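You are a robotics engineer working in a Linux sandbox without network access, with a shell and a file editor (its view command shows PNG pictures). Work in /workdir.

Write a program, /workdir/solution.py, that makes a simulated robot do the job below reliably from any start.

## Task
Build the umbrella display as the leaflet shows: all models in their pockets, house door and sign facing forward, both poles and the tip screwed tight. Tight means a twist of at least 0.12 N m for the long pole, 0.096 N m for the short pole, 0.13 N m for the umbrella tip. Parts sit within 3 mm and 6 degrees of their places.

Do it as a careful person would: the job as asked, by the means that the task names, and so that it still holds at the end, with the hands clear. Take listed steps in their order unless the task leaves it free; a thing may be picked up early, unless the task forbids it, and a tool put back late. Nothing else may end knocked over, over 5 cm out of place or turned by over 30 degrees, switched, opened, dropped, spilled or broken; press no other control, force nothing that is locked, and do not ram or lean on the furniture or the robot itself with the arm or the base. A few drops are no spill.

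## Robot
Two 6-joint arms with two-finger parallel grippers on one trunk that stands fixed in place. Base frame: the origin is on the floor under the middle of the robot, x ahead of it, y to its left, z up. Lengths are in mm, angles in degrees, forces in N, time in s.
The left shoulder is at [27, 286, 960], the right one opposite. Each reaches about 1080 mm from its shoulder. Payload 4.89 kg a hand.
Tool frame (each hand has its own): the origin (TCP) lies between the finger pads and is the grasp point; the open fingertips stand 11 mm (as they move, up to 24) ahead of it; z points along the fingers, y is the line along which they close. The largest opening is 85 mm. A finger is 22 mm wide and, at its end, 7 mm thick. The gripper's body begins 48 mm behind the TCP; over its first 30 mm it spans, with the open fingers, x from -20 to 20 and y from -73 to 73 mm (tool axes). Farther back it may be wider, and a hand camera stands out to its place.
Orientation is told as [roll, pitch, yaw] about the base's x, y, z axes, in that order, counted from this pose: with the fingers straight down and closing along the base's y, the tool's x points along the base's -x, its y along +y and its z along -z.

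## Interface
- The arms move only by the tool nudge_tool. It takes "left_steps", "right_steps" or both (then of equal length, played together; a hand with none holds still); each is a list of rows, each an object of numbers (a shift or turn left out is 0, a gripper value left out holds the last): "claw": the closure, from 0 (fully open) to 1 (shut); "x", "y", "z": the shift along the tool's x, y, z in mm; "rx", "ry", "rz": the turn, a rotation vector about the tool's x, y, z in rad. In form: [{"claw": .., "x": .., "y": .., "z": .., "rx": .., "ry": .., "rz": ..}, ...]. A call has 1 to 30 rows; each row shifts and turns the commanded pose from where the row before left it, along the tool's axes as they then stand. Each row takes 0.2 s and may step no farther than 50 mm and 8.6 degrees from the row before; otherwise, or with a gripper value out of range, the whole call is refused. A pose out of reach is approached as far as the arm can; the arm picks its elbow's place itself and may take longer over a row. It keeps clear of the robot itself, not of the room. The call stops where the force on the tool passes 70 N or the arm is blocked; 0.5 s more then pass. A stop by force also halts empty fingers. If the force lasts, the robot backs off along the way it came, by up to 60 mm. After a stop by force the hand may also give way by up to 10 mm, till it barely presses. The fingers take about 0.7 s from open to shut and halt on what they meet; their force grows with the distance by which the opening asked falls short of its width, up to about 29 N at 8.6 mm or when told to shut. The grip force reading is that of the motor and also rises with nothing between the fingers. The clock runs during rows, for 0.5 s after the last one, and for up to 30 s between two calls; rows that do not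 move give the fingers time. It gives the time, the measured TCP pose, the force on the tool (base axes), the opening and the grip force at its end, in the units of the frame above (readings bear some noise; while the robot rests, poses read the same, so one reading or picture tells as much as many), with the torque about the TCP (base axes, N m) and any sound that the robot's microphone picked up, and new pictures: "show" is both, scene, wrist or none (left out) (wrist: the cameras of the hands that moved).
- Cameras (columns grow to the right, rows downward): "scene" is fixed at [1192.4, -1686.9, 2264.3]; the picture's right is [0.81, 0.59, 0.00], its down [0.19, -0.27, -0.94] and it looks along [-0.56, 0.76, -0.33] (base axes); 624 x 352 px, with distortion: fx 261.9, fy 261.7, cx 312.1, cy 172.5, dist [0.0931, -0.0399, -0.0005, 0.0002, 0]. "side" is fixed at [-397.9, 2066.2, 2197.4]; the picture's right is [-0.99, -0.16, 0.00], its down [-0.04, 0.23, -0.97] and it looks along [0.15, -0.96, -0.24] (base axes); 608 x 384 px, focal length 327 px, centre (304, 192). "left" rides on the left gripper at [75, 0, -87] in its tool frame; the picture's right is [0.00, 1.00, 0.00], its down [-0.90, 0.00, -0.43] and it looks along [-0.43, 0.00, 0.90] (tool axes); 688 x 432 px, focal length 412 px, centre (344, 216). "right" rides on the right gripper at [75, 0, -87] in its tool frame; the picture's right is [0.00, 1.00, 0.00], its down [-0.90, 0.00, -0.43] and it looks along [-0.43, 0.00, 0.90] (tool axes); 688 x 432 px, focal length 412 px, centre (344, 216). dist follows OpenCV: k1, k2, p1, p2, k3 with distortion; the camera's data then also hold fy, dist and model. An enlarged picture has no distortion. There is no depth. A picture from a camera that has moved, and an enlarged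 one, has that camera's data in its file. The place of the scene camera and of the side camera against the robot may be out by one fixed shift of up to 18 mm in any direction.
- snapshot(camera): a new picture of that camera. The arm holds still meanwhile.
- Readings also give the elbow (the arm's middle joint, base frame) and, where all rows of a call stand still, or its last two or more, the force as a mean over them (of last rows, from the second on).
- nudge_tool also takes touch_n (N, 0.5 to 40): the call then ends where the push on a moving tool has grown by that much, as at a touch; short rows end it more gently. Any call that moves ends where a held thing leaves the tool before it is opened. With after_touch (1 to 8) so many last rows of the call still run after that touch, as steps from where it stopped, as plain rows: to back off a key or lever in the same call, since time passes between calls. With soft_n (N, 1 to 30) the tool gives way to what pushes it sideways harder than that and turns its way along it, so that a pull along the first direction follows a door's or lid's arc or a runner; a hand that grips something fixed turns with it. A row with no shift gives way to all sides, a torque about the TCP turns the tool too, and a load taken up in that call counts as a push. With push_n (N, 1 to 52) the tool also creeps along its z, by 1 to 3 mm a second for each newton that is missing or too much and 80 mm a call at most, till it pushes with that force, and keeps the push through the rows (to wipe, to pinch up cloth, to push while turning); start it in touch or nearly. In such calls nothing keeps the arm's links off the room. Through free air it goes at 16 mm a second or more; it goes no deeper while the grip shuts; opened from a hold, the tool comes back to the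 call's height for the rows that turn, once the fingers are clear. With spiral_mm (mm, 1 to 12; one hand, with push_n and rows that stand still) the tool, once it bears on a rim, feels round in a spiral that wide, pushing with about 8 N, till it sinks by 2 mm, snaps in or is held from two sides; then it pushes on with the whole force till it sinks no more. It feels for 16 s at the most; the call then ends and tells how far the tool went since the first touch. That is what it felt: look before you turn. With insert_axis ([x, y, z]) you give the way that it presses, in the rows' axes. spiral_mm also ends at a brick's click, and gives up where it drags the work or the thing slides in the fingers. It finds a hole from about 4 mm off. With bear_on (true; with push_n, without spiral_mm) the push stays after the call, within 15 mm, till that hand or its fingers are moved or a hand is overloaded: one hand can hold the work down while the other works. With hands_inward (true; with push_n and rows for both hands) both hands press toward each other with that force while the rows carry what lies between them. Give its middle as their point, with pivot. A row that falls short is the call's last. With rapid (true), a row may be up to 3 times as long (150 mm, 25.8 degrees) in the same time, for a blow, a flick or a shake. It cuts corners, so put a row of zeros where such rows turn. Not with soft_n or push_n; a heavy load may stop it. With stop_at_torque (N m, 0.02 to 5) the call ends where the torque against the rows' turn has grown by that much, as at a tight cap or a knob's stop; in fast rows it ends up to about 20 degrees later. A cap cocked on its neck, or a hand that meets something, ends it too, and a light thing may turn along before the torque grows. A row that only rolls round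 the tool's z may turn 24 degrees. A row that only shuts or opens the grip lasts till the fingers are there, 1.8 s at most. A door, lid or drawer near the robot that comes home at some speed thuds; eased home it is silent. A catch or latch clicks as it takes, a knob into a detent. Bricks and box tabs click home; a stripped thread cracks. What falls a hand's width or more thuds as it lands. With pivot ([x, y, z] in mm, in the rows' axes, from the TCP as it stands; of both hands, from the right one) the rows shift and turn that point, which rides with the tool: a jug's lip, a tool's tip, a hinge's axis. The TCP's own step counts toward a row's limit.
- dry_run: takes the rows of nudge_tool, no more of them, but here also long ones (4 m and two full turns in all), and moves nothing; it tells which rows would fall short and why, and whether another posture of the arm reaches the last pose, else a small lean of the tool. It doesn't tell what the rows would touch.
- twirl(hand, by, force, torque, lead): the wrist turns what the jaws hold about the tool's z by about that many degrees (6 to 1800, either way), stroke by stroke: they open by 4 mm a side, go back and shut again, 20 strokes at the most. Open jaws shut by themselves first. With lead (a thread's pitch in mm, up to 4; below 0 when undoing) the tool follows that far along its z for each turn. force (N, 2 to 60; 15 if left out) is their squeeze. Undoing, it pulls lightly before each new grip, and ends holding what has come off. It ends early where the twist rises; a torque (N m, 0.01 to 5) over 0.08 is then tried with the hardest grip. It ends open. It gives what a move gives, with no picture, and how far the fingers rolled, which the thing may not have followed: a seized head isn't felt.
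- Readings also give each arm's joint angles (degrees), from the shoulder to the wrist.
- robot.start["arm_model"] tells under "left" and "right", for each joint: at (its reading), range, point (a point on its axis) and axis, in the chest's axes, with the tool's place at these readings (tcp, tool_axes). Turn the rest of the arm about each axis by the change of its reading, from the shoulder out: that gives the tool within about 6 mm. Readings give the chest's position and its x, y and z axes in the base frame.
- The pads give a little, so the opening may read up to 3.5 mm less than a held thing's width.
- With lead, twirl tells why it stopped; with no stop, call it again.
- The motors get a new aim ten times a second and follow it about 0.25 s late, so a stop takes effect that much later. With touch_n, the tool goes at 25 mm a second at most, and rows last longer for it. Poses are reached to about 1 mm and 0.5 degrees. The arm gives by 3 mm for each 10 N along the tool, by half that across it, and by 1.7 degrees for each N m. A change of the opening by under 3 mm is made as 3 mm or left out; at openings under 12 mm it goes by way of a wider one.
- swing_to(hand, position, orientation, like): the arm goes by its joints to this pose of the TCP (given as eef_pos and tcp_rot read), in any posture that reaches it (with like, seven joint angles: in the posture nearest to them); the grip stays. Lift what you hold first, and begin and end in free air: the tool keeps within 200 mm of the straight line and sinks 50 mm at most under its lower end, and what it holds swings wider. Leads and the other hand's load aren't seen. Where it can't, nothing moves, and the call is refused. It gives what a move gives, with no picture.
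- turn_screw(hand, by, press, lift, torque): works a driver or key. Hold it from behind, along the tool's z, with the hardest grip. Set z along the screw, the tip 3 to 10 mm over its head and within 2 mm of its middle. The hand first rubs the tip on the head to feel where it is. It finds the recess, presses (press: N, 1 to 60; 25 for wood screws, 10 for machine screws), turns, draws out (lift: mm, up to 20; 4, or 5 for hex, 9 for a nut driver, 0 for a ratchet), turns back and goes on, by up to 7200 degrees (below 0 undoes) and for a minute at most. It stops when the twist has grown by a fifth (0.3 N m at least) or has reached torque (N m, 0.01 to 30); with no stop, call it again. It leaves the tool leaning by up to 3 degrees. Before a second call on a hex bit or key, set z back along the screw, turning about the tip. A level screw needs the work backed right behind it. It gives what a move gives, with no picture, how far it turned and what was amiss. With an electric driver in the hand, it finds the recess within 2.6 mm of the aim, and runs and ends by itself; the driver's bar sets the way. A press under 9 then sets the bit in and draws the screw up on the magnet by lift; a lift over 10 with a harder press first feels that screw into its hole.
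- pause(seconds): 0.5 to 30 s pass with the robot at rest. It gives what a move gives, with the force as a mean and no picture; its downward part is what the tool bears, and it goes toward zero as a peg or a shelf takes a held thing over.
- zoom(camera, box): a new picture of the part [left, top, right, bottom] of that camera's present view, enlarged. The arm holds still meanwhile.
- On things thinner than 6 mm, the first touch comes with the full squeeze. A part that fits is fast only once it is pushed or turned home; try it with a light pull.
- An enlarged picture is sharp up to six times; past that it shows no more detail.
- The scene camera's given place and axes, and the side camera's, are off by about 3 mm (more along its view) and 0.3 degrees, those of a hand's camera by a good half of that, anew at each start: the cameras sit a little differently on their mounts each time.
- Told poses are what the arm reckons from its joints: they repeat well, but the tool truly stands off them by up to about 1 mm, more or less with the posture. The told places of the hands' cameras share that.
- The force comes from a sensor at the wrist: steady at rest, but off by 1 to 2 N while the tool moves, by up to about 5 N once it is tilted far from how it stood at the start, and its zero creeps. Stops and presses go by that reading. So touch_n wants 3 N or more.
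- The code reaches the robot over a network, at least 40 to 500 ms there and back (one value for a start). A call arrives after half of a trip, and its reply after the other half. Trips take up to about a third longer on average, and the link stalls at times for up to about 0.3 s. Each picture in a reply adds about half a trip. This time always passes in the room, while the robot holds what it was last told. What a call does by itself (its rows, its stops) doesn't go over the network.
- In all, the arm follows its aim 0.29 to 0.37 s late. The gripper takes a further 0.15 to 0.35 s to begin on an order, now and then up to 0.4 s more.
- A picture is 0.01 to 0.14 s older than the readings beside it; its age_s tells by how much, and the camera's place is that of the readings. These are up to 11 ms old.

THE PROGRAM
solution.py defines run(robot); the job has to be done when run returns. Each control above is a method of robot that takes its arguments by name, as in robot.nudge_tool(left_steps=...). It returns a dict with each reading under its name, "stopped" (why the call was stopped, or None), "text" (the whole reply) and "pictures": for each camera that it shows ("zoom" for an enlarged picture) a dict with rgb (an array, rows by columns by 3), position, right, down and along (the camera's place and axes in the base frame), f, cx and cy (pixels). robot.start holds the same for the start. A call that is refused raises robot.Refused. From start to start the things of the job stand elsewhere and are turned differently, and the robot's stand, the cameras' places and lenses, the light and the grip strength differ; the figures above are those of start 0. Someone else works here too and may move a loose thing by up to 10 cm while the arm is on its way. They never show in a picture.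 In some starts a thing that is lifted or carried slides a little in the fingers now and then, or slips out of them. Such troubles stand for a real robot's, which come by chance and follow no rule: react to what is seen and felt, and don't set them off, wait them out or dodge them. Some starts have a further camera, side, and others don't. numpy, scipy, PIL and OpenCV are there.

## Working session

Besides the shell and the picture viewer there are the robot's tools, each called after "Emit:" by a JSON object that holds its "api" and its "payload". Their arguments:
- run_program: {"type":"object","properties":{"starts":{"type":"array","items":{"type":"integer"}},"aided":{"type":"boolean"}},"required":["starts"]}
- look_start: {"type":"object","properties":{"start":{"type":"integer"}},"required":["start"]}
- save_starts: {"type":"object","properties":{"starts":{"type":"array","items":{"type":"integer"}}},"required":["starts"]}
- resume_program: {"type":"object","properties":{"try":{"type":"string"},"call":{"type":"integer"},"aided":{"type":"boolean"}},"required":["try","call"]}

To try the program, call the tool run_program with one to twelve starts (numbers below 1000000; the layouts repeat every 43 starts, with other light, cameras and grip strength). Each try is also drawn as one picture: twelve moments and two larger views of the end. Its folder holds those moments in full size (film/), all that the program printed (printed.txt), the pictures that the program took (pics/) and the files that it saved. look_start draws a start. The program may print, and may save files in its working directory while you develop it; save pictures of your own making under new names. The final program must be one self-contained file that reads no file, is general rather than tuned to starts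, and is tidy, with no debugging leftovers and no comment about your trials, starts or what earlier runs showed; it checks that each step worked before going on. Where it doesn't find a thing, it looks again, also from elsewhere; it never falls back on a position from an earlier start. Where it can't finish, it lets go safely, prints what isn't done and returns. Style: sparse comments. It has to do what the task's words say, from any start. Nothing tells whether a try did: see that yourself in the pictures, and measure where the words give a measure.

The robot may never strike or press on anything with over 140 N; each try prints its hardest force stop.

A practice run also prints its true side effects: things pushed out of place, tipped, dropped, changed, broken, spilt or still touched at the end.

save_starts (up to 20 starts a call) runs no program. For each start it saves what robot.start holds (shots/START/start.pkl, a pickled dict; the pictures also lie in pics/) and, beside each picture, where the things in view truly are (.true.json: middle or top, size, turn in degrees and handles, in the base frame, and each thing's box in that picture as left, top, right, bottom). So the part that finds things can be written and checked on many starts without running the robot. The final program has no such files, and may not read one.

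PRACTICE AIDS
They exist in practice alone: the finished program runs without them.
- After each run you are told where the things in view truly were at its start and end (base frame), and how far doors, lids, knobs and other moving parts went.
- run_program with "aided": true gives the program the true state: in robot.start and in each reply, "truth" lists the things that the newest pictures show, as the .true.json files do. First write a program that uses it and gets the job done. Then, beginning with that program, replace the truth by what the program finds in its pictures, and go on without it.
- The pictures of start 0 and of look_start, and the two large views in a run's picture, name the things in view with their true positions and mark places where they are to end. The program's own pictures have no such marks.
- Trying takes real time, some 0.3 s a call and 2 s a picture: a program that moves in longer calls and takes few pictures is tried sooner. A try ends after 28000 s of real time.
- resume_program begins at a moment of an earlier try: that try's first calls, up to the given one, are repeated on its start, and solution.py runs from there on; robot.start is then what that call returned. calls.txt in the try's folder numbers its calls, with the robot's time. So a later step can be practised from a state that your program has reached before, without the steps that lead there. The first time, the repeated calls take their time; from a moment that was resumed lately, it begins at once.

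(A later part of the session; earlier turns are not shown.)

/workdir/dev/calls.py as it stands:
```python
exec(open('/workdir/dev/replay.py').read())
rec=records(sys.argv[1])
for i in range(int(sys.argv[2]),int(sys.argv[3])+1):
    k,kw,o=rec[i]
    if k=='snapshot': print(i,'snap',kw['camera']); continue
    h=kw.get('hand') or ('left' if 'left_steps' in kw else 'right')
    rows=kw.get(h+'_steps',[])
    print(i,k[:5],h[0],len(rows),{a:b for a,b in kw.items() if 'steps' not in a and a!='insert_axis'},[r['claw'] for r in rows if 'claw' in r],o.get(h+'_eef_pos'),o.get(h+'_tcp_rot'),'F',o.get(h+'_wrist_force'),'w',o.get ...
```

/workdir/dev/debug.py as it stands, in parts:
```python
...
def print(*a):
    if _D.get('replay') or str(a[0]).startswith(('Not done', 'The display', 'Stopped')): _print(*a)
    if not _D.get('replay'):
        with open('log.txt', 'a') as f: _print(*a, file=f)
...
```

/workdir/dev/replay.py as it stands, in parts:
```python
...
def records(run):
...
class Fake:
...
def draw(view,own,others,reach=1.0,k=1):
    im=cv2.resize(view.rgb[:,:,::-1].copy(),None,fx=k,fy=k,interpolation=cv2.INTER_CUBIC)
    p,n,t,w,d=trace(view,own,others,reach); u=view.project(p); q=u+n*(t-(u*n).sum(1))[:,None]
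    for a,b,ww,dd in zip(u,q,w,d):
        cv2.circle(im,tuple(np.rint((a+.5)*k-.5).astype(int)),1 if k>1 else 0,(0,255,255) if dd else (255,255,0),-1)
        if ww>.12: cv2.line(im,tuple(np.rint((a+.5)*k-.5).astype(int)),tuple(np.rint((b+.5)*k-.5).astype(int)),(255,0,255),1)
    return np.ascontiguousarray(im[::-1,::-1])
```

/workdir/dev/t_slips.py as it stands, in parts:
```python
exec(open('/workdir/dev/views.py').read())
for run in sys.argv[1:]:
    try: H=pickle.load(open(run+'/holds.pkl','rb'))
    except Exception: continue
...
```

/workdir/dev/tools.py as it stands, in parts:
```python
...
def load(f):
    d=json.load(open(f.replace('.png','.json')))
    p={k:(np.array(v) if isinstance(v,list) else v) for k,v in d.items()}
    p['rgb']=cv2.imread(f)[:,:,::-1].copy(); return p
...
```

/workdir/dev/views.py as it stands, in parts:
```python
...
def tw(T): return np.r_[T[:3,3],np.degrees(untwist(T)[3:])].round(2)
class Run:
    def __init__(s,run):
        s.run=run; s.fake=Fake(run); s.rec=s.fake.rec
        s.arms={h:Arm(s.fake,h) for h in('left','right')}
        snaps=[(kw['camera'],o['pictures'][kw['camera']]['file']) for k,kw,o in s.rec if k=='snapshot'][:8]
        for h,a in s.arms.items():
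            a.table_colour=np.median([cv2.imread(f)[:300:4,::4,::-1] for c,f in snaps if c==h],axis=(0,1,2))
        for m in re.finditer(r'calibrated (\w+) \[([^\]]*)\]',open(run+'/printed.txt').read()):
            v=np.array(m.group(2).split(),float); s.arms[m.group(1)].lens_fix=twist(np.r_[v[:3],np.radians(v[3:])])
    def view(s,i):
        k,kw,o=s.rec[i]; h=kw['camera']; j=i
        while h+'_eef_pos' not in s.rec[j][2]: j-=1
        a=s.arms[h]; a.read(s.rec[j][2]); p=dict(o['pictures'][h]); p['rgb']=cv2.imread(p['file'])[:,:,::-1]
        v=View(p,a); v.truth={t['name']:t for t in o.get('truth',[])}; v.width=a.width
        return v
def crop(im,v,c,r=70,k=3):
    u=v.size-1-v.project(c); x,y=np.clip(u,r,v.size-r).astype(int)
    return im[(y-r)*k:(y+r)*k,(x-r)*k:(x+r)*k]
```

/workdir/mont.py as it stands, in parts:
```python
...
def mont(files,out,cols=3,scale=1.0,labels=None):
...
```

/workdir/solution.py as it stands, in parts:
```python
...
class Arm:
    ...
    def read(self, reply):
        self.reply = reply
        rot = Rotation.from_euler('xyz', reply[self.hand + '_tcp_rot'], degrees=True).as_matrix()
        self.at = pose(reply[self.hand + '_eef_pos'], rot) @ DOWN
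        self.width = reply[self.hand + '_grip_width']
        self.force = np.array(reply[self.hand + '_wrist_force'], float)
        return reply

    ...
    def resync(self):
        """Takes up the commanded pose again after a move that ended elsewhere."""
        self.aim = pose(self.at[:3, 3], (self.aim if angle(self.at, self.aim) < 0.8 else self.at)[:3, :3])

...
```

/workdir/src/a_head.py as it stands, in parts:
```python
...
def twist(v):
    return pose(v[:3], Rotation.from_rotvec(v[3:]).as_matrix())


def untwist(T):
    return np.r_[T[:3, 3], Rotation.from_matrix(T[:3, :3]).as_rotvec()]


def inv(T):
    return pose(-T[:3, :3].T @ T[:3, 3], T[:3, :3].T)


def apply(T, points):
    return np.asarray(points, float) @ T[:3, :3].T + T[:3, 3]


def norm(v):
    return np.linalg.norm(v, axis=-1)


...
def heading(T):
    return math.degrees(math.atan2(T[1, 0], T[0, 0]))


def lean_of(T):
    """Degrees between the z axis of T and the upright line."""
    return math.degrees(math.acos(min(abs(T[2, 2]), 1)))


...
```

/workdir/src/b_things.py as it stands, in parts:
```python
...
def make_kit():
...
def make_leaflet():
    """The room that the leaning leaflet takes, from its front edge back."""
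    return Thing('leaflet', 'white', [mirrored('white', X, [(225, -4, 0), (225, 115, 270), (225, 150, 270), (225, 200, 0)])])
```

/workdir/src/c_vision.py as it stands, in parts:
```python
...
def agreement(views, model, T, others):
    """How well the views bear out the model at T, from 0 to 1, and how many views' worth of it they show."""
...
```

View /workdir/pics/m.png

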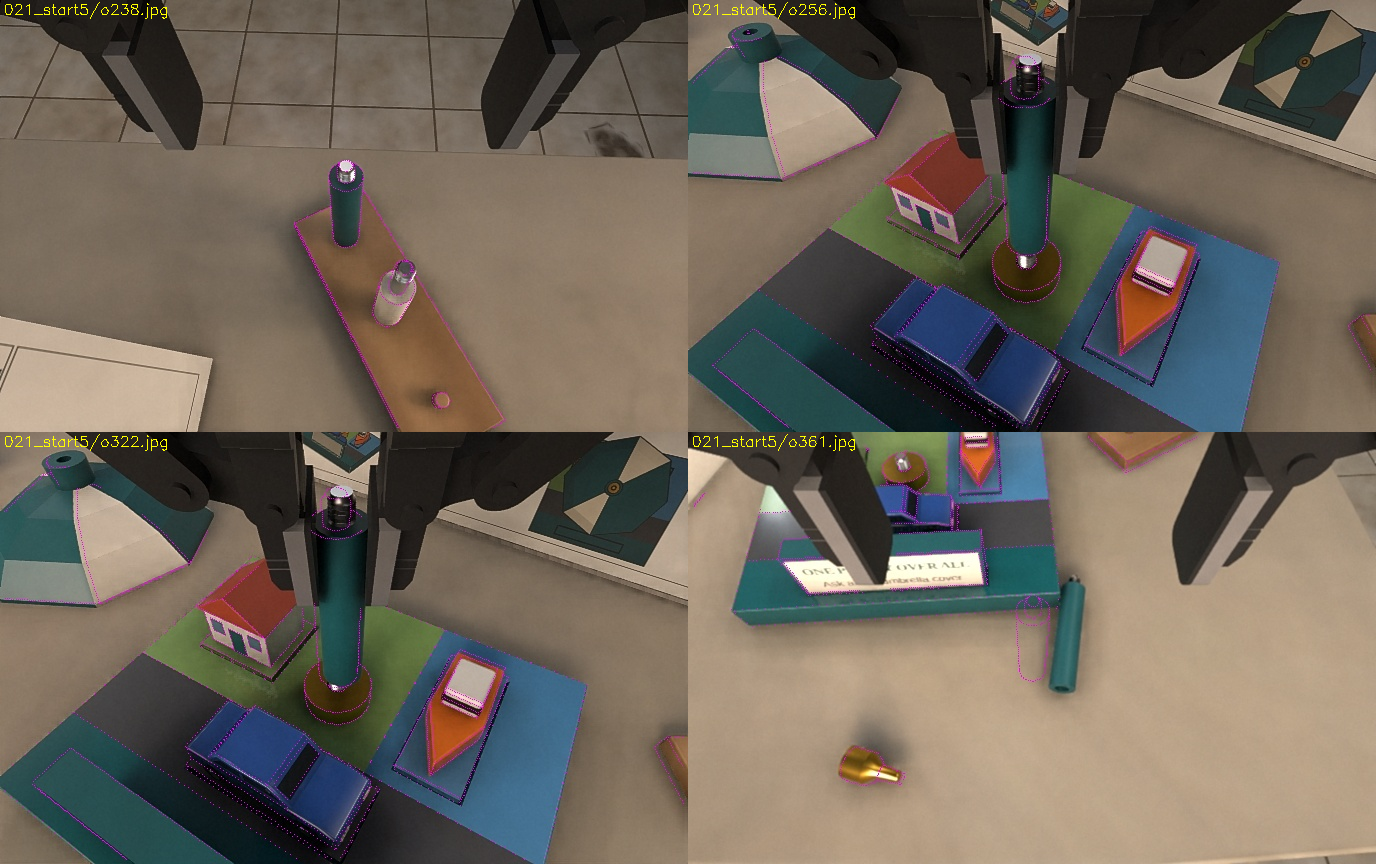

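```bash
cd /workdir; cat src/c_vision.py; python dev/calls.py runs/021_start5 238 268
```

```text
# ---------------------------------------------------------------- pictures

TABLE_TINT = np.array([1.08, 1.0, 0.87])
SIDE = 2  # pixels from an edge to where the paints on its two sides are read


def band(values, span, soft):
    return np.clip(np.minimum(values - span[0], span[1] - values) / soft + 0.5, 0, 1)


class View:
    def __init__(self, picture, arm):
        axes = Rotation.from_matrix(np.column_stack([picture[k] for k in ('right', 'down', 'along')])).as_matrix()
        self.told = pose(picture['position'], axes)
        self.f, self.middle = picture['f'], np.array([picture['cx'], picture['cy']]) - 0.5
        self.rgb, self.arm, self.tool = picture['rgb'], arm, arm.at
        self.size = np.array(self.rgb.shape[1::-1])
        self.fingers = (fingers(round(min(arm.width, 85))), arm.at)

    @property
    def lens(self):
        return self.told @ self.arm.lens_fix

    @cached_property
    def colour(self):
        return cv2.GaussianBlur((self.rgb * (TABLE_TINT / self.arm.table_colour)).astype(np.float32), (0, 0), 0.7)

    @cached_property
    def paints(self):
        """For each paint, how well each pixel fits it, from 0 to 1."""
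        hue, saturation, value = cv2.split(cv2.cvtColor(self.colour, cv2.COLOR_RGB2HSV))
        hue[hue > 320] -= 360
        return np.array([band(hue, h, 4) * band(saturation, s, 0.08) * band(value, v, 0.15)
                         for h, s, v in PAINTS.values()], np.float16)

    @cached_property
    def contrast(self):
        slope = np.dstack([cv2.Sobel(self.colour, -1, *d) for d in ((0, 1), (1, 0))])
        slope = norm(slope) / 4
        return cv2.dilate(slope / (slope + 0.12), np.ones((3, 3)))

    def project(self, points):
        p = apply(inv(self.lens), points)
        return p[..., :2] / np.maximum(p[..., 2:], 1) * self.f + self.middle

    def rays(self, pixels):
        d = np.column_stack([(pixels - self.middle) / self.f, np.ones(len(pixels))]) @ self.lens[:3, :3].T
        return d / norm(d)[:, None]

    def cast(self, pixels, scene):
        return cast(self.lens[:3, 3], self.rays(pixels), [*scene, self.fingers])

    def on_level(self, pixel, z):
        eye, ray = self.lens[:3, 3], self.rays(np.array([pixel]))[0]
        return eye + ray * (z - eye[2]) / min(ray[2], -1e-6)

    def scale(self, point):
        """Pixels to the millimetre."""
        return self.f / max(apply(inv(self.lens), point)[2], 1)

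    def inside(self, pixels, margin=0):
        return np.all((pixels >= margin) & (pixels <= self.size - 1 - margin), axis=-1)

    def index(self, pixels):
        p = np.clip(np.rint(pixels), 0, self.size - 1).astype(int)
        return p[..., 1], p[..., 0]


def outline(view, own, others):
    """Points on the visible edges of own, their normals in the picture and the paints on both sides."""
    eye, ends = view.lens[:3, 3], []
    for model, T in own:
        a, _, n1, n2 = model.edges.transpose(1, 0, 2)
        look = apply(inv(T), eye) - a
        front1, front2 = (look * n1).sum(1) > 0, (look * n2).sum(1) > 0
        ends.append(apply(T, model.edges[(front1 != front2) | (front1 & ((n1 * n2).sum(1) < 0.75)), :2]))
    ends = np.vstack(ends)
    along = np.diff(view.project(ends), axis=1)[:, 0]
    length = np.clip(norm(along), 1e-6, 700)
    total = np.cumsum(length)
    at = np.arange(1, total[-1], np.clip(total[-1] / 700, 2, 12))
    i = np.searchsorted(total, at)
    points = ends[i, 1] + (ends[i, 0] - ends[i, 1]) * ((total[i] - at) / length[i])[:, None]
    normals = along[i, ::-1] * (1, -1) / np.maximum(norm(along[i]), 1e-6)[:, None]
    pixels = view.project(points)
    seen = np.flatnonzero(view.inside(pixels, 4))
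    seen = seen[view.cast(pixels[seen], own + others)[0] > norm(points[seen] - eye) - 0.25]
    points, normals, pixels = points[seen], normals[seen], pixels[seen]
    sides = [view.cast(pixels + s * normals, own + others) for s in (-SIDE, SIDE)]
    free = np.all([owner != len(own + others) for _, _, owner in sides], axis=0)
    return points[free], normals[free], np.array([paint[free] for _, paint, _ in sides])


def edges(view, pixels, normals, paints, reach):
    """How far along each normal, within reach pixels, the picture has an edge between these paints, and how clearly."""
    if not len(pixels):
        return np.zeros((2, 0))
    k, distinct = 2 * SIDE, paints[0] != paints[1]
    steps = np.arange(-round(2 * reach) - k, round(2 * reach) + k + 1) / 2
    grid = (pixels[:, None] + steps[:, None] * normals[:, None]).astype(np.float32)
    colours = cv2.remap(view.colour, grid, None, cv2.INTER_LINEAR, borderMode=cv2.BORDER_REPLICATE)
    slope = np.pad(norm(colours[:, 4:] - colours[:, :-4]), ((0, 0), (2, 2)))
    before, here, after = slope[:, k - 1:-k - 1], slope[:, k:-k], slope[:, k + 1:1 - k]
    faint = 0.04 + 0.04 * np.minimum(colours[:, k:-k].max(2), 1)
    clear = here ** 2 / (here ** 2 + faint ** 2) * (here > before) * (here >= after)
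    rows, columns = view.index(grid)
    dark = 0.7 * band(colours.max(2), (-9, 0.25), 0.15)
    first, second = np.s_[:, :-2 * k], np.s_[:, 2 * k:]
    for paint, near, far in ((paints[0], first, second), (paints[1], second, first)):
        like = view.paints[paint[:, None], rows, columns].astype(np.float32)
        clear *= np.where(paint[:, None] >= 0, np.maximum(0.15 + 0.85 * like, dark)[near], 1)
        clear *= np.where(((paint >= 0) & distinct)[:, None], 1 - 0.6 * like[far], 1)
    i, j = np.arange(len(pixels)), (clear * (1 - 0.5 * (steps[k:-k] / (reach + 0.5)) ** 2)).argmax(1)
    bend = np.minimum(before[i, j] - 2 * here[i, j] + after[i, j], -1e-6)
    return steps[k:-k][j] + np.clip((before[i, j] - after[i, j]) / bend / 4, -0.3, 0.3), clear[i, j]


def trace(view, own, others, reach):
    """Outline points, their normals, where the picture has that edge along each normal, how clearly,
    and whether the paint changes there."""
    points, normals, paints = outline(view, own, others)
    pixels, distinct = view.project(points), paints[0] != paints[1]
    scale = view.scale(apply(own[0][1], own[0][0].centre))
    offset, clear = edges(view, pixels, normals, paints, np.clip(reach * scale, 1.5, 40))
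    return points, normals, (pixels * normals).sum(1) + offset, clear, distinct


def stayed(before, after, model, hold):
    """The share of a load's crosswise edges that two views from the same hand show at the same pixels."""
    points, normals, paints = outline(before, [(model, before.tool @ hold)], [])
    (was, clear), (now, still) = (edges(v, before.project(points), normals, 0 * paints - 1, 3) for v in (before, after))
    weight = normals[:, 1] ** 2 * (clear > 0.5)
    return weight @ ((abs(now - was) < 0.8) & (still > 0.25)) / max(weight.sum(), 1)


def align(views, own, others, frame, spread, reaches=(4, 2, 1, 0.6), arm=None):
    """The rigid move that lays own on its edges in the views; spread is its likely size along and about
    the axes of frame (mm, degrees). With arm, the mounting of that arm's camera is solved for as well."""
    stiffness = 1 / np.r_[spread[:3], np.radians(spread[3:]), [2.5] * 3, [0.006] * 3] ** 2
    state = np.r_[np.zeros(6), untwist(arm.lens_fix) if arm else np.zeros(6)]
    move = np.eye(4)
    for reach in reaches:
        traces = [trace(view, [(model, move @ T) for model, T in own], others, reach) for view in views]
        traces = [(view, apply(inv(move), points), normals, target, clear * np.where(distinct, 1, 0.5 * (reach <= 2)))
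                  for view, (points, normals, target, clear, distinct) in zip(views, traces) if len(points) > 8]
        for _ in range(4):
            H, g = np.diag(stiffness), -stiffness * state
            for view, points, normals, target, weight in traces:
                world = apply(move, points)
                p = apply(inv(view.lens), world)
                size = p[:, 2] / view.f
                error = (target - (view.project(world) * normals).sum(1)) * size
                across = np.column_stack([normals, -(normals * p[:, :2]).sum(1) / p[:, 2]])
                local = across @ view.lens[:3, :3].T @ frame[:3, :3]
                J = np.hstack([local, np.cross(apply(inv(frame), world) - state[:3], local), -across, -np.cross(p, across)])
                J[:, 6:] *= view.arm is arm
                w = weight / (1 + (error / np.maximum(reach / 3, 0.5 * size)) ** 2) ** 2 / (0.2 ** 2 + (0.4 * size) ** 2)
                w = w * min(1, 60 / len(w))
                H, g = H + J.T @ (w[:, None] * J), g + J.T @ (w * error)
            state = state + np.linalg.solve(H, g)
            move = frame @ twist(state[:6]) @ inv(frame)
            if arm:
                arm.lens_fix = twist(state[6:])
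    return move


def window(view, model, T, cells):
    """A square grid of pixels round the model."""
    centre = apply(T, model.centre)
    step = 2.3 * model.radius * view.scale(centre) / cells
    grid = np.dstack(np.meshgrid(*[np.arange(cells) - (cells - 1) / 2] * 2)).reshape(-1, 2)
    return view.project(centre) + grid * step, step


def agreement(views, model, T, others):
    """How well the views bear out the model at T, from 0 to 1, and how many views' worth of it they show."""
    colour, found, sought, shown = np.zeros((2, len(PAINTS))), 0.0, 1e-6, 0.0
    for view in views:
        pixels, _ = window(view, model, T, 56)
        whole = (cast(view.lens[:3, 3], view.rays(pixels), [(model, T)])[2] == 0).sum()
        pixels = pixels[view.inside(pixels)]
        _, paint, owner = view.cast(pixels, [(model, T)] + others)
        pixels, paint = pixels[owner == 0], paint[owner == 0]
        if len(pixels) < 0.15 * whole + 1:
            continue
        shown += len(pixels) / whole
        colour += [np.bincount(paint, w, len(PAINTS)) for w in (view.paints[(paint, *view.index(pixels))], None)]
        points, normals, target, clear, distinct = trace(view, [(model, T)], others, 1.2)
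        near = abs(target - (view.project(points) * normals).sum(1)) < 0.7 + 0.5 * view.scale(apply(T, model.centre))
        weight = np.where(distinct, 1, 0.25)
        found += weight @ (near & (clear > np.where(distinct, 0.12, 0.3)))
        sought += weight.sum()
    share = np.sqrt(colour[1])
    return (colour[0] / np.maximum(share, 1)).sum() / max(share.sum(), 1) * found / sought, shown
238 snap right
239 nudge r 25 {} [] [895.3, -162.8, 859.2] [-0.2, -15.0, 74.6] F [-0.7, -0.6, -0.9] w 85.2  
240 nudge r 1 {} [0.6352941176470588] [895.3, -162.8, 859.2] [-0.2, -15.0, 74.6] F [-0.6, -0.6, -0.6] w 31.2  
241 snap right
242 nudge r 2 {} [] [893.3, -162.9, 859.1] [0.3, -14.9, 74.5] F [-0.3, -0.3, -0.5] w 31.2  
243 nudge r 11 {'touch_n': 6} [] [893.5, -163.8, 819.7] [-0.2, -15.0, 74.6] F [-0.4, -0.7, -0.4] w 31.2  
244 snap right
245 nudge r 2 {} [] [893.4, -162.7, 819.6] [-0.1, -15.0, 74.6] F [-0.3, -0.8, 0.1] w 31.2  
246 nudge r 2 {} [] [893.1, -162.7, 819.5] [0.3, -15.2, 74.8] F [-0.4, -0.4, -0.1] w 31.2  
247 nudge r 2 {} [] [893.2, -162.6, 819.6] [0.3, -15.2, 74.8] F [-0.5, -0.5, 0.2] w 31.2  
248 nudge r 2 {} [] [894.2, -163.7, 820.6] [-0.4, -14.9, 74.5] F [-0.5, -0.9, -0.5] w 31.2  
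249 nudge r 1 {} [1.0] [894.0, -163.6, 820.6] [-0.3, -14.9, 74.5] F [-0.9, -0.5, -0.5] w 15.6  
250 snap right
251 nudge r 4 {} [] [893.8, -163.4, 850.1] [-0.4, -14.9, 74.5] F [0.1, -0.3, -1.3] w 15.6  
252 nudge r 17 {} [] [785.5, 99.6, 872.1] [0.0, -15.4, 30.6] F [-0.1, -0.7, 0.3] w 15.6  
253 snap right
254 nudge r 2 {} [] [786.6, 100.9, 869.3] [-0.2, -14.7, 30.2] F [-0.2, -0.3, 0.4] w 15.6  
255 nudge r 6 {'touch_n': 5} [] [786.6, 100.8, 856.2] [-0.1, -15.1, 30.1] F [0.1, 0.3, -0.2] w 15.6  
256 snap right
257 nudge r 2 {} [] [787.4, 101.9, 853.2] [-0.1, -15.1, 30.2] F [0.1, -0.5, -0.2] w 15.6  
258 nudge r 2 {} [] [786.8, 100.9, 853.1] [-0.1, -15.1, 30.1] F [0.5, -0.3, -0.3] w 15.6  
259 nudge r 2 {} [] [786.6, 100.7, 852.1] [-0.1, -15.1, 30.7] F [0.3, -0.3, -0.4] w 15.6  
260 nudge r 2 {} [] [786.8, 102.1, 852.0] [-0.3, -14.4, 30.2] F [0.3, -0.1, -0.3] w 15.6  
261 nudge r 24 {'touch_n': 3} [] [787.4, 102.0, 849.6] [-0.3, -14.4, 30.2] F [-0.2, 0.0, 1.0] w 15.6 stopped in row 11 (right hand): the force on the tool changed by as much as was asked; the 
262 nudge r 5 {} [] [786.8, 103.0, 849.7] [-0.3, -14.4, 30.2] F [-0.2, -0.9, -0.1] w 15.6  
263 nudge r 7 {} [] [788.6, 100.1, 849.8] [-0.3, -14.4, 30.2] F [-0.2, 0.0, 0.7] w 15.6  
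264 nudge r 3 {} [] [787.3, 101.7, 849.5] [-0.3, -14.4, 30.2] F [0.1, 0.4, -0.3] w 15.6  
265 nudge r 4 {} [] [787.4, 101.5, 855.6] [-0.3, -14.4, 30.2] F [-0.5, -0.7, -1.0] w 15.6  
266 nudge r 2 {'touch_n': 5} [] [787.8, 102.5, 856.8] [-0.1, -15.0, 30.1] F [-0.2, -1.3, -0.9] w 15.6  
267 snap right
268 nudge r 2 {} [] [789.1, 102.2, 852.7] [-0.1, -15.0, 30.1] F [0.1, -0.8, -0.6] w 15.6  
```

```bash
cd /workdir; cat > dev/t_h.py <<'E'
exec(open('dev/views.py').read().replace("open(run+'/printed.txt')","open(run+'/log.txt')"))
run=sys.argv[1]; R=Run(run); H=pickle.load(open(run+'/holds.pkl','rb'))
base,board,parts=make_kit(); K={t.name:t for t in [base,board,*parts,make_leaflet()]}
ims=[]
for c in map(int,sys.argv[2:]):
    h=[h for h in H if h[1]>=c][0]; v=R.view(c); part=K[h[2]]; others=[(K[n].model,T) for n,T in h[5]]
    own=[(part.model,v.tool@h[4])]
    print(c,tw(h[4]),agreement([v],*own[0],others))
    ims.append(crop(draw(v,own,others,1.5,3),v,apply(own[0][1],part.model.centre),120,3))
mont(ims,'pics/m.png',len(ims),1,sys.argv[2:])
E
sed -i "s#open(run+'/printed.txt')#open(run+'/log.txt')#" dev/views.py; python dev/t_h.py runs/021_start5 250 256
```

```text
250 [  14.76    0.01   69.26    0.01 -164.99    0.1 ] (np.float64(0.5273782709554808), np.float64(0.997289972899729))
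256 [  14.76    0.01   69.26    0.01 -164.99    0.1 ] (np.float64(0.22345115505559776), np.float64(1.0))
```

View /workdir/pics/m.png

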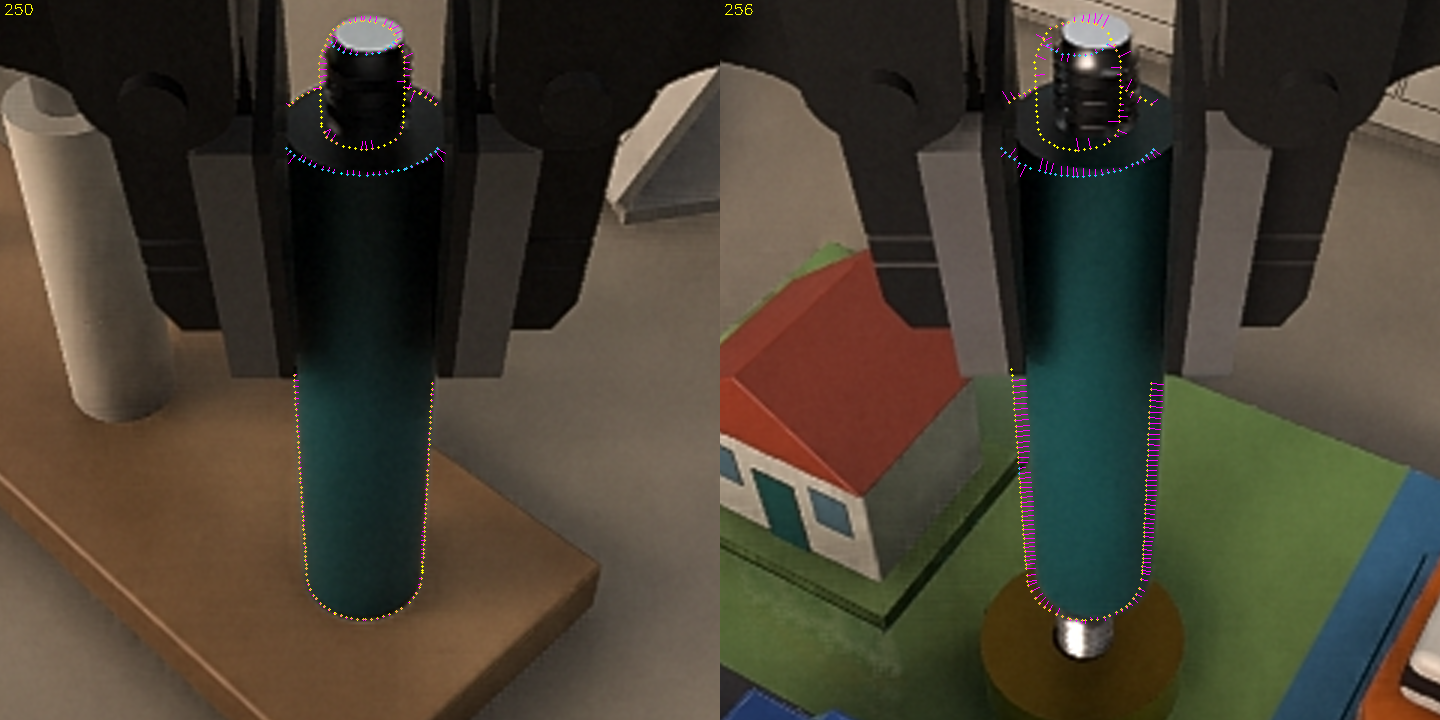

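```bash
cd /workdir; cat > dev/t_aim.py <<'E'
exec(open('dev/replay.py').read())
run=sys.argv[1]; a,b=int(sys.argv[2]),int(sys.argv[3])
F=Fake(run); arms={h:Arm(F,h) for h in('left','right')}
def tw(T): return np.r_[T[:3,3],np.degrees(untwist(T)[3:])].round(2)
for i,(k,kw,o) in enumerate(F.rec):
    if k=='twirl':
        A=arms[kw['hand']]; A.read(o); A.aim=A.at.copy()
    if k!='nudge_tool': continue
    h='left' if 'left_steps' in kw else 'right'; A=arms[h]; was,wasaim=A.at,A.aim
    for r in kw[h+'_steps']: A.aim=A.aim@twist(np.array([r.get(c,0) for c in('x','y','z','rx','ry','rz')]))
    A.read(o)
    if o['stopped'] or 'push_n' in kw: A.resync()
    def d(P,Q): return np.r_[P[:3,3]-Q[:3,3],np.degrees(untwist(P@inv(Q))[3:])].round(2)
    if a<=i<=b: print(i,h[0],len(kw[h+'_steps']),'cmd',d(A.aim,wasaim),'moved',d(A.at,was),'at-aim',d(A.at,A.aim),'S' if o['stopped'] else '')
E
python dev/t_aim.py runs/021_start5 242 282 | sed -e 's/  */ /g' -e 's/\[ /[/g'
```

```text
242 r 2 cmd [-1.96 -0.45 -0. 0.05 0.19 0.09] moved [-2. -0.1 -0.1 0.03 0.49 0.03] at-aim [0.23 2.25 0.13 -0.07 0.12 -0.14] 
243 r 11 cmd [0.04 -0.35 -39.29 0.02 -0.31 0.06] moved [0.2 -0.9 -39.4 -0.03 -0.49 -0.03] at-aim [0.4 1.71 0.02 -0.12 -0.07 -0.23] 
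245 r 2 cmd [-0.05 0.93 0.11 0.05 0.19 0.09] moved [-0.1 1.1 -0.1 0.03 0.09 0.03] at-aim [0.35 1.88 -0.18 -0.15 -0.16 -0.28] 
246 r 2 cmd [0.05 -0.17 0.21 0.03 0.09 0.06] moved [-0.3 0. -0.1 0.29 0.32 0.3 ] at-aim [-0. 2.05 -0.49 0.12 0.07 -0.04] 
247 r 2 cmd [0.35 -0.17 0.31 -0.27 -0.23 -0.24] moved [0.1 0.1 0.1 0. 0. 0. ] at-aim [-0.25 2.33 -0.7 0.39 0.29 0.2 ] 
248 r 2 cmd [0.24 -0.27 0.21 -0.27 -0.23 -0.24] moved [1. -1.1 1. -0.47 -0.57 -0.48] at-aim [0.51 1.5 0.09 0.19 -0.05 -0.03] 
249 r 1 cmd [0. 0. 0. 0. 0. 0.] moved [-0.2 0.1 0. 0.03 0.09 0.03] at-aim [0.31 1.6 0.09 0.22 0.04 -0.01] 
251 r 4 cmd [-0. -0. 30. 0. 0. 0.] moved [-0.2 0.2 29.5 -0.03 -0.09 -0.03] at-aim [0.11 1.8 -0.41 0.19 -0.05 -0.03] 
252 r 17 cmd [-108.65 263.44 21.01 0.54 -0.03 -43.87] moved [-108.3 263. 22. 0.65 0. -43.8 ] at-aim [0.45 1.35 0.58 0.21 -0.18 0.04] 
254 r 2 cmd [1.41 1.58 -2.56 -0.3 0.26 -0.38] moved [1.1 1.3 -2.8 -0.52 0.51 -0.45] at-aim [0.14 1.07 0.34 -0.01 0.06 -0.04] 
255 r 6 cmd [0.31 0.28 -12.75 0.22 -0.25 0.07] moved [0. -0.1 -13.1 0.28 -0.3 -0.07] at-aim [-0.17 0.69 -0.01 0.05 0.01 -0.19] 
257 r 2 cmd [0.27 0.36 -3.53 -0.09 0.07 0.13] moved [0.8 1.1 -3. -0. 0. 0.1] at-aim [0.36 1.44 0.52 0.14 -0.06 -0.22] 
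258 r 2 cmd [-0.52 -0.75 -0.52 -0.09 0.07 0.03] moved [-0.6 -1. -0.1 0. -0. -0.1] at-aim [0.28 1.18 0.94 0.23 -0.12 -0.35] 
259 r 2 cmd [0.07 0.25 -0.42 -0.09 0.07 0.13] moved [-0.2 -0.2 -1. -0. 0. 0.6] at-aim [0.01 0.73 0.37 0.32 -0.19 0.12] 
260 r 2 cmd [0.29 0.45 0.57 -0.09 0.07 -0.47] moved [0.2 1.4 -0.1 -0.52 0.51 -0.55] at-aim [-0.08 1.67 -0.31 -0.11 0.25 0.04] 
261 r 24 cmd [0.52 1.57 -2.71 0. 0. 0. ] moved [0.6 -0.1 -2.4 0. 0. 0. ] at-aim [0. 0. 0. -0.11 0.25 0.04] S
262 r 5 cmd [-1. 1.73 -0.01 0. 0. 0. ] moved [-0.6 1. 0.1 0. 0. 0. ] at-aim [0.4 -0.73 0.11 -0.11 0.25 0.04] 
263 r 7 cmd [2.01 -3.46 0.02 0. 0. 0. ] moved [1.8 -2.9 0.1 0. 0. 0. ] at-aim [0.2 -0.17 0.19 -0.11 0.25 0.04] 
264 r 3 cmd [-1. 1.73 -0.01 0. 0. 0. ] moved [-1.3 1.6 -0.3 0. 0. 0. ] at-aim [-0.1 -0.3 -0.1 -0.11 0.25 0.04] 
265 r 4 cmd [0. -0. 6.18 0. 0. 0. ] moved [0.1 -0.2 6.1 0. 0. 0. ] at-aim [0. -0.5 -0.18 -0.11 0.25 0.04] 
266 r 2 cmd [0.86 0.46 1.08 0.43 -0.44 0.08] moved [0.4 1. 1.2 0.47 -0.42 -0.05] at-aim [-0.46 0.04 -0.06 -0.07 0.27 -0.09] 
268 r 2 cmd [0.52 -0.41 -4.11 -0.01 -0.02 0.19] moved [1.3 -0.3 -4.1 0. 0. 0. ] at-aim [0.32 0.15 -0.05 -0.06 0.29 -0.28] 
269 r 2 cmd [-0.78 -0.11 -0.01 -0.01 -0.02 0.19] moved [-1. -0.2 0.1 -0. 0. 0.6] at-aim [0.1 0.07 0.06 -0.05 0.31 0.14] 
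270 r 2 cmd [0.22 0.09 -0.11 -0.01 -0.02 -0.41] moved [-0.1 0. -0.1 0.09 -0.53 -0.55] at-aim [-0.22 -0.02 0.07 0.05 -0.2 -0. ] 
271 r 2 cmd [0.32 0.09 -0.01 -0.1 0.51 0.14] moved [0.3 0. 0. -0.1 0.75 -0.02] at-aim [-0.24 -0.11 0.08 0.04 0.04 -0.17] 
272 r 26 cmd [-0.54 0.09 -3.02 0. 0. 0. ] moved [-0.3 0.2 -3.1 0. 0. 0. ] at-aim [0. 0. 0. 0.04 0.04 -0.17] S
273 r 5 cmd [-1.01 1.73 -0. 0. 0. 0. ] moved [0. 1. 0.2 0. 0. 0. ] at-aim [1.01 -0.73 0.2 0.04 0.04 -0.17] 
274 r 7 cmd [2.02 -3.45 0. 0. 0. 0. ] moved [1.3 -2.9 -0.1 0. 0. 0. ] at-aim [0.29 -0.17 0.1 0.04 0.04 -0.17] 
275 r 3 cmd [-1.01 1.73 -0. 0. 0. 0. ] moved [-0.8 2. 0. 0. 0. 0. ] at-aim [0.5 0.1 0.1 0.04 0.04 -0.17] 
276 r 3 cmd [0. 0. 5.99 0. 0. 0. ] moved [-0.2 -0.4 6.1 0. 0. 0. ] at-aim [0.3 -0.3 0.21 0.04 0.04 -0.17] 
277 r 3 cmd [-2.75 -1.42 0.89 0.01 -0.24 0.16] moved [-2. -1.3 0.7 0. 0. 0. ] at-aim [1.05 -0.18 0.02 0.03 0.28 -0.33] 
279 r 2 cmd [-0.88 -0.33 -3.82 -0.01 -0.24 0.12] moved [-1.1 0.1 -3.5 0.04 -0.44 0.55] at-aim [0.82 0.25 0.34 0.08 0.09 0.1 ] 
280 r 2 cmd [0.22 -0.42 -0.31 -0.05 0.2 -0.42] moved [0.1 -0.7 -0.6 -0. 0. -0.5] at-aim [0.7 -0.03 0.06 0.13 -0.11 0.02] 
281 r 2 cmd [0.12 0.27 0.28 -0.05 0.2 0.08] moved [0. -0.1 0. -0.03 0.44 -0.05] at-aim [0.58 -0.4 -0.23 0.15 0.13 -0.1 ] 
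282 r 2 cmd [0.12 0.37 0.28 -0.01 -0.24 0.12] moved [0.1 0.5 0.3 0.03 -0.44 0.05] at-aim [0.56 -0.27 -0.21 0.2 -0.06 -0.18] 
```

```bash
cd /workdir; cat > /tmp/q.py <<'E'
exec(open('dev/replay.py').read())
P=[];Rr=[]
for run in glob.glob('runs/02*'):
    for k,kw,o in records(run):
        if k=='nudge_tool' and not o['stopped'] and 'push_n' not in kw:
            h='left' if 'left_steps' in kw else 'right'
            P.append(o[h+'_eef_pos']); Rr.append(o[h+'_tcp_rot'])
P=np.array(P);Rr=np.array(Rr); print(len(P))
for k in range(3): print('xyz'[k],np.bincount(np.rint(P[:,k]*10).astype(int)%10))
for k in range(3):
    best=sorted([(abs(np.exp(2j*np.pi*Rr[:,k]/p).mean()),p) for p in np.arange(0.3,1.2,0.0005)])[::-1][:3]; print(k,best)
    print(np.bincount((np.rint(Rr[:,k]*10).astype(int)%10)))
E
python /tmp/q.py
```

```text
3622
x [324 356 359 350 376 383 393 357 375 349]
y [384 364 353 325 341 372 369 349 397 368]
z [369 373 329 358 394 334 381 350 388 346]
0 [(np.float64(0.5558285141715985), np.float64(1.199500000000001)), (np.float64(0.5552867614945554), np.float64(1.1990000000000007)), (np.float64(0.5547373761578769), np.float64(1.1985000000000008))]
[699 637 414 240 129  77 109 213 447 657]
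1 [(np.float64(0.46626188635239824), np.float64(1.1515000000000009)), (np.float64(0.4662059357094594), np.float64(1.1510000000000007)), (np.float64(0.4659732249605183), np.float64(1.1520000000000008))]
[669 557 338 237 177 128 167 219 449 681]
2 [(np.float64(0.15432409580702797), np.float64(1.1125000000000007)), (np.float64(0.15373173786356412), np.float64(1.1120000000000008)), (np.float64(0.15369592425897927), np.float64(1.1130000000000007))]
[488 417 440 290 287 248 284 396 365 407]
```

```bash
cd /workdir; cat > /tmp/q.py <<'E'
exec(open('dev/replay.py').read())
D=[]
for run in glob.glob('runs/02*'):
    F=Fake(run); arms={h:Arm(F,h) for h in('left','right')}
    for i,(k,kw,o) in enumerate(F.rec):
        if k=='twirl': arms[kw['hand']].read(o)
        if k!='nudge_tool': continue
        h='left' if 'left_steps' in kw else 'right'; A=arms[h]; was=A.at; C=np.eye(4)
        for r in kw[h+'_steps']: C=C@twist(np.array([r.get(c,0) for c in('x','y','z','rx','ry','rz')]))
        A.read(o)
        if not o['stopped'] and len(kw)==1 and 0.01<norm(C[:3,3])<3 and 'claw' not in kw[h+'_steps'][0]:
            m=untwist(inv(was)@A.at); c=untwist(C); R=was[:3,:3]
            D.append(np.r_[c,m,R@c[:3],R@c[3:],R@m[:3],R@m[3:],lean_of(was),abs(np.sin(2*np.radians(heading(was))))])
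D=np.array(D); print(len(D)); E=D[(D[:,-1]>0.6)]
print(len(E))
for name,o in(('tool',6),('base',18)):
    for k in range(3): print(name,'xyz'[k],np.histogram(abs(E[:,o+k]),np.arange(0,2.01,.125))[0])
    for k in range(3): print(name,'r'+'xyz'[k],np.histogram(np.degrees(abs(E[:,o+3+k])),np.arange(0,1.01,.0625))[0])
E
python /tmp/q.py
```

```text
1191
554
tool x [196  77  39  34  19  25  39  34  24  27  13  12   2   1   4   3]
tool y [178  81  46  32  24  32  30  33  24  22  10  13   7   2   3   3]
tool z [222  65  36  22  17  20  18  37  46  19  15   8   7   6   1   3]
tool rx [204  77  25  26  41  18  45  49  23  22   6  15   2   0   0   0]
tool ry [255  77   0  24  35   2  46  41  24  24   0  22   3   1   0   0]
tool rz [284  39   7   8  13   4  22 102  41  20   3   2   0   0   2   1]
base x [204  48  34  27  43  24  35  37  32  21  12  12  12   0   5   3]
base y [203  47  34  45  38  28  32  32  39  16   6  14   4   3   3   5]
base z [244  59  30  20  12  11  15  40  53  21  18   6   6   2   1   2]
base rx [240  41  35  28  40  25  38  33  29  18  12   9   5   0   0   0]
base ry [252  48  22  18  34  25  45  49  27  11   4  15   4   0   0   0]
base rz [293  28   3   2   9   2   7 102  78  21   1   0   0   0   1   3]
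```

```bash
cd /workdir; cat >> /tmp/q.py <<'E'
E=D[(norm(D[:,:3])<0.9)]
im=np.full((1000,1500,3),255,np.uint8)
for j,(o,a,b,s) in enumerate(((6,0,1,1),(18,0,1,1),(18,0,2,1),(9,0,1,110),(21,0,1,110),(21,0,2,110))):
    c=np.array([250+500*(j%3),250+500*(j//3)])
    for r in(1,): cv2.circle(im,tuple(c),150,(200,200,200))
    for e in E: cv2.circle(im,tuple((c+150*s*e[[o+a,o+b]]+np.random.randn(2)*3).astype(int)),2,(255,0,0) if e[-2]<3 else (0,0,255),-1)
cv2.imwrite('pics/m.png',im)
E
python /tmp/q.py >/dev/null
```

```text
(no output)
```

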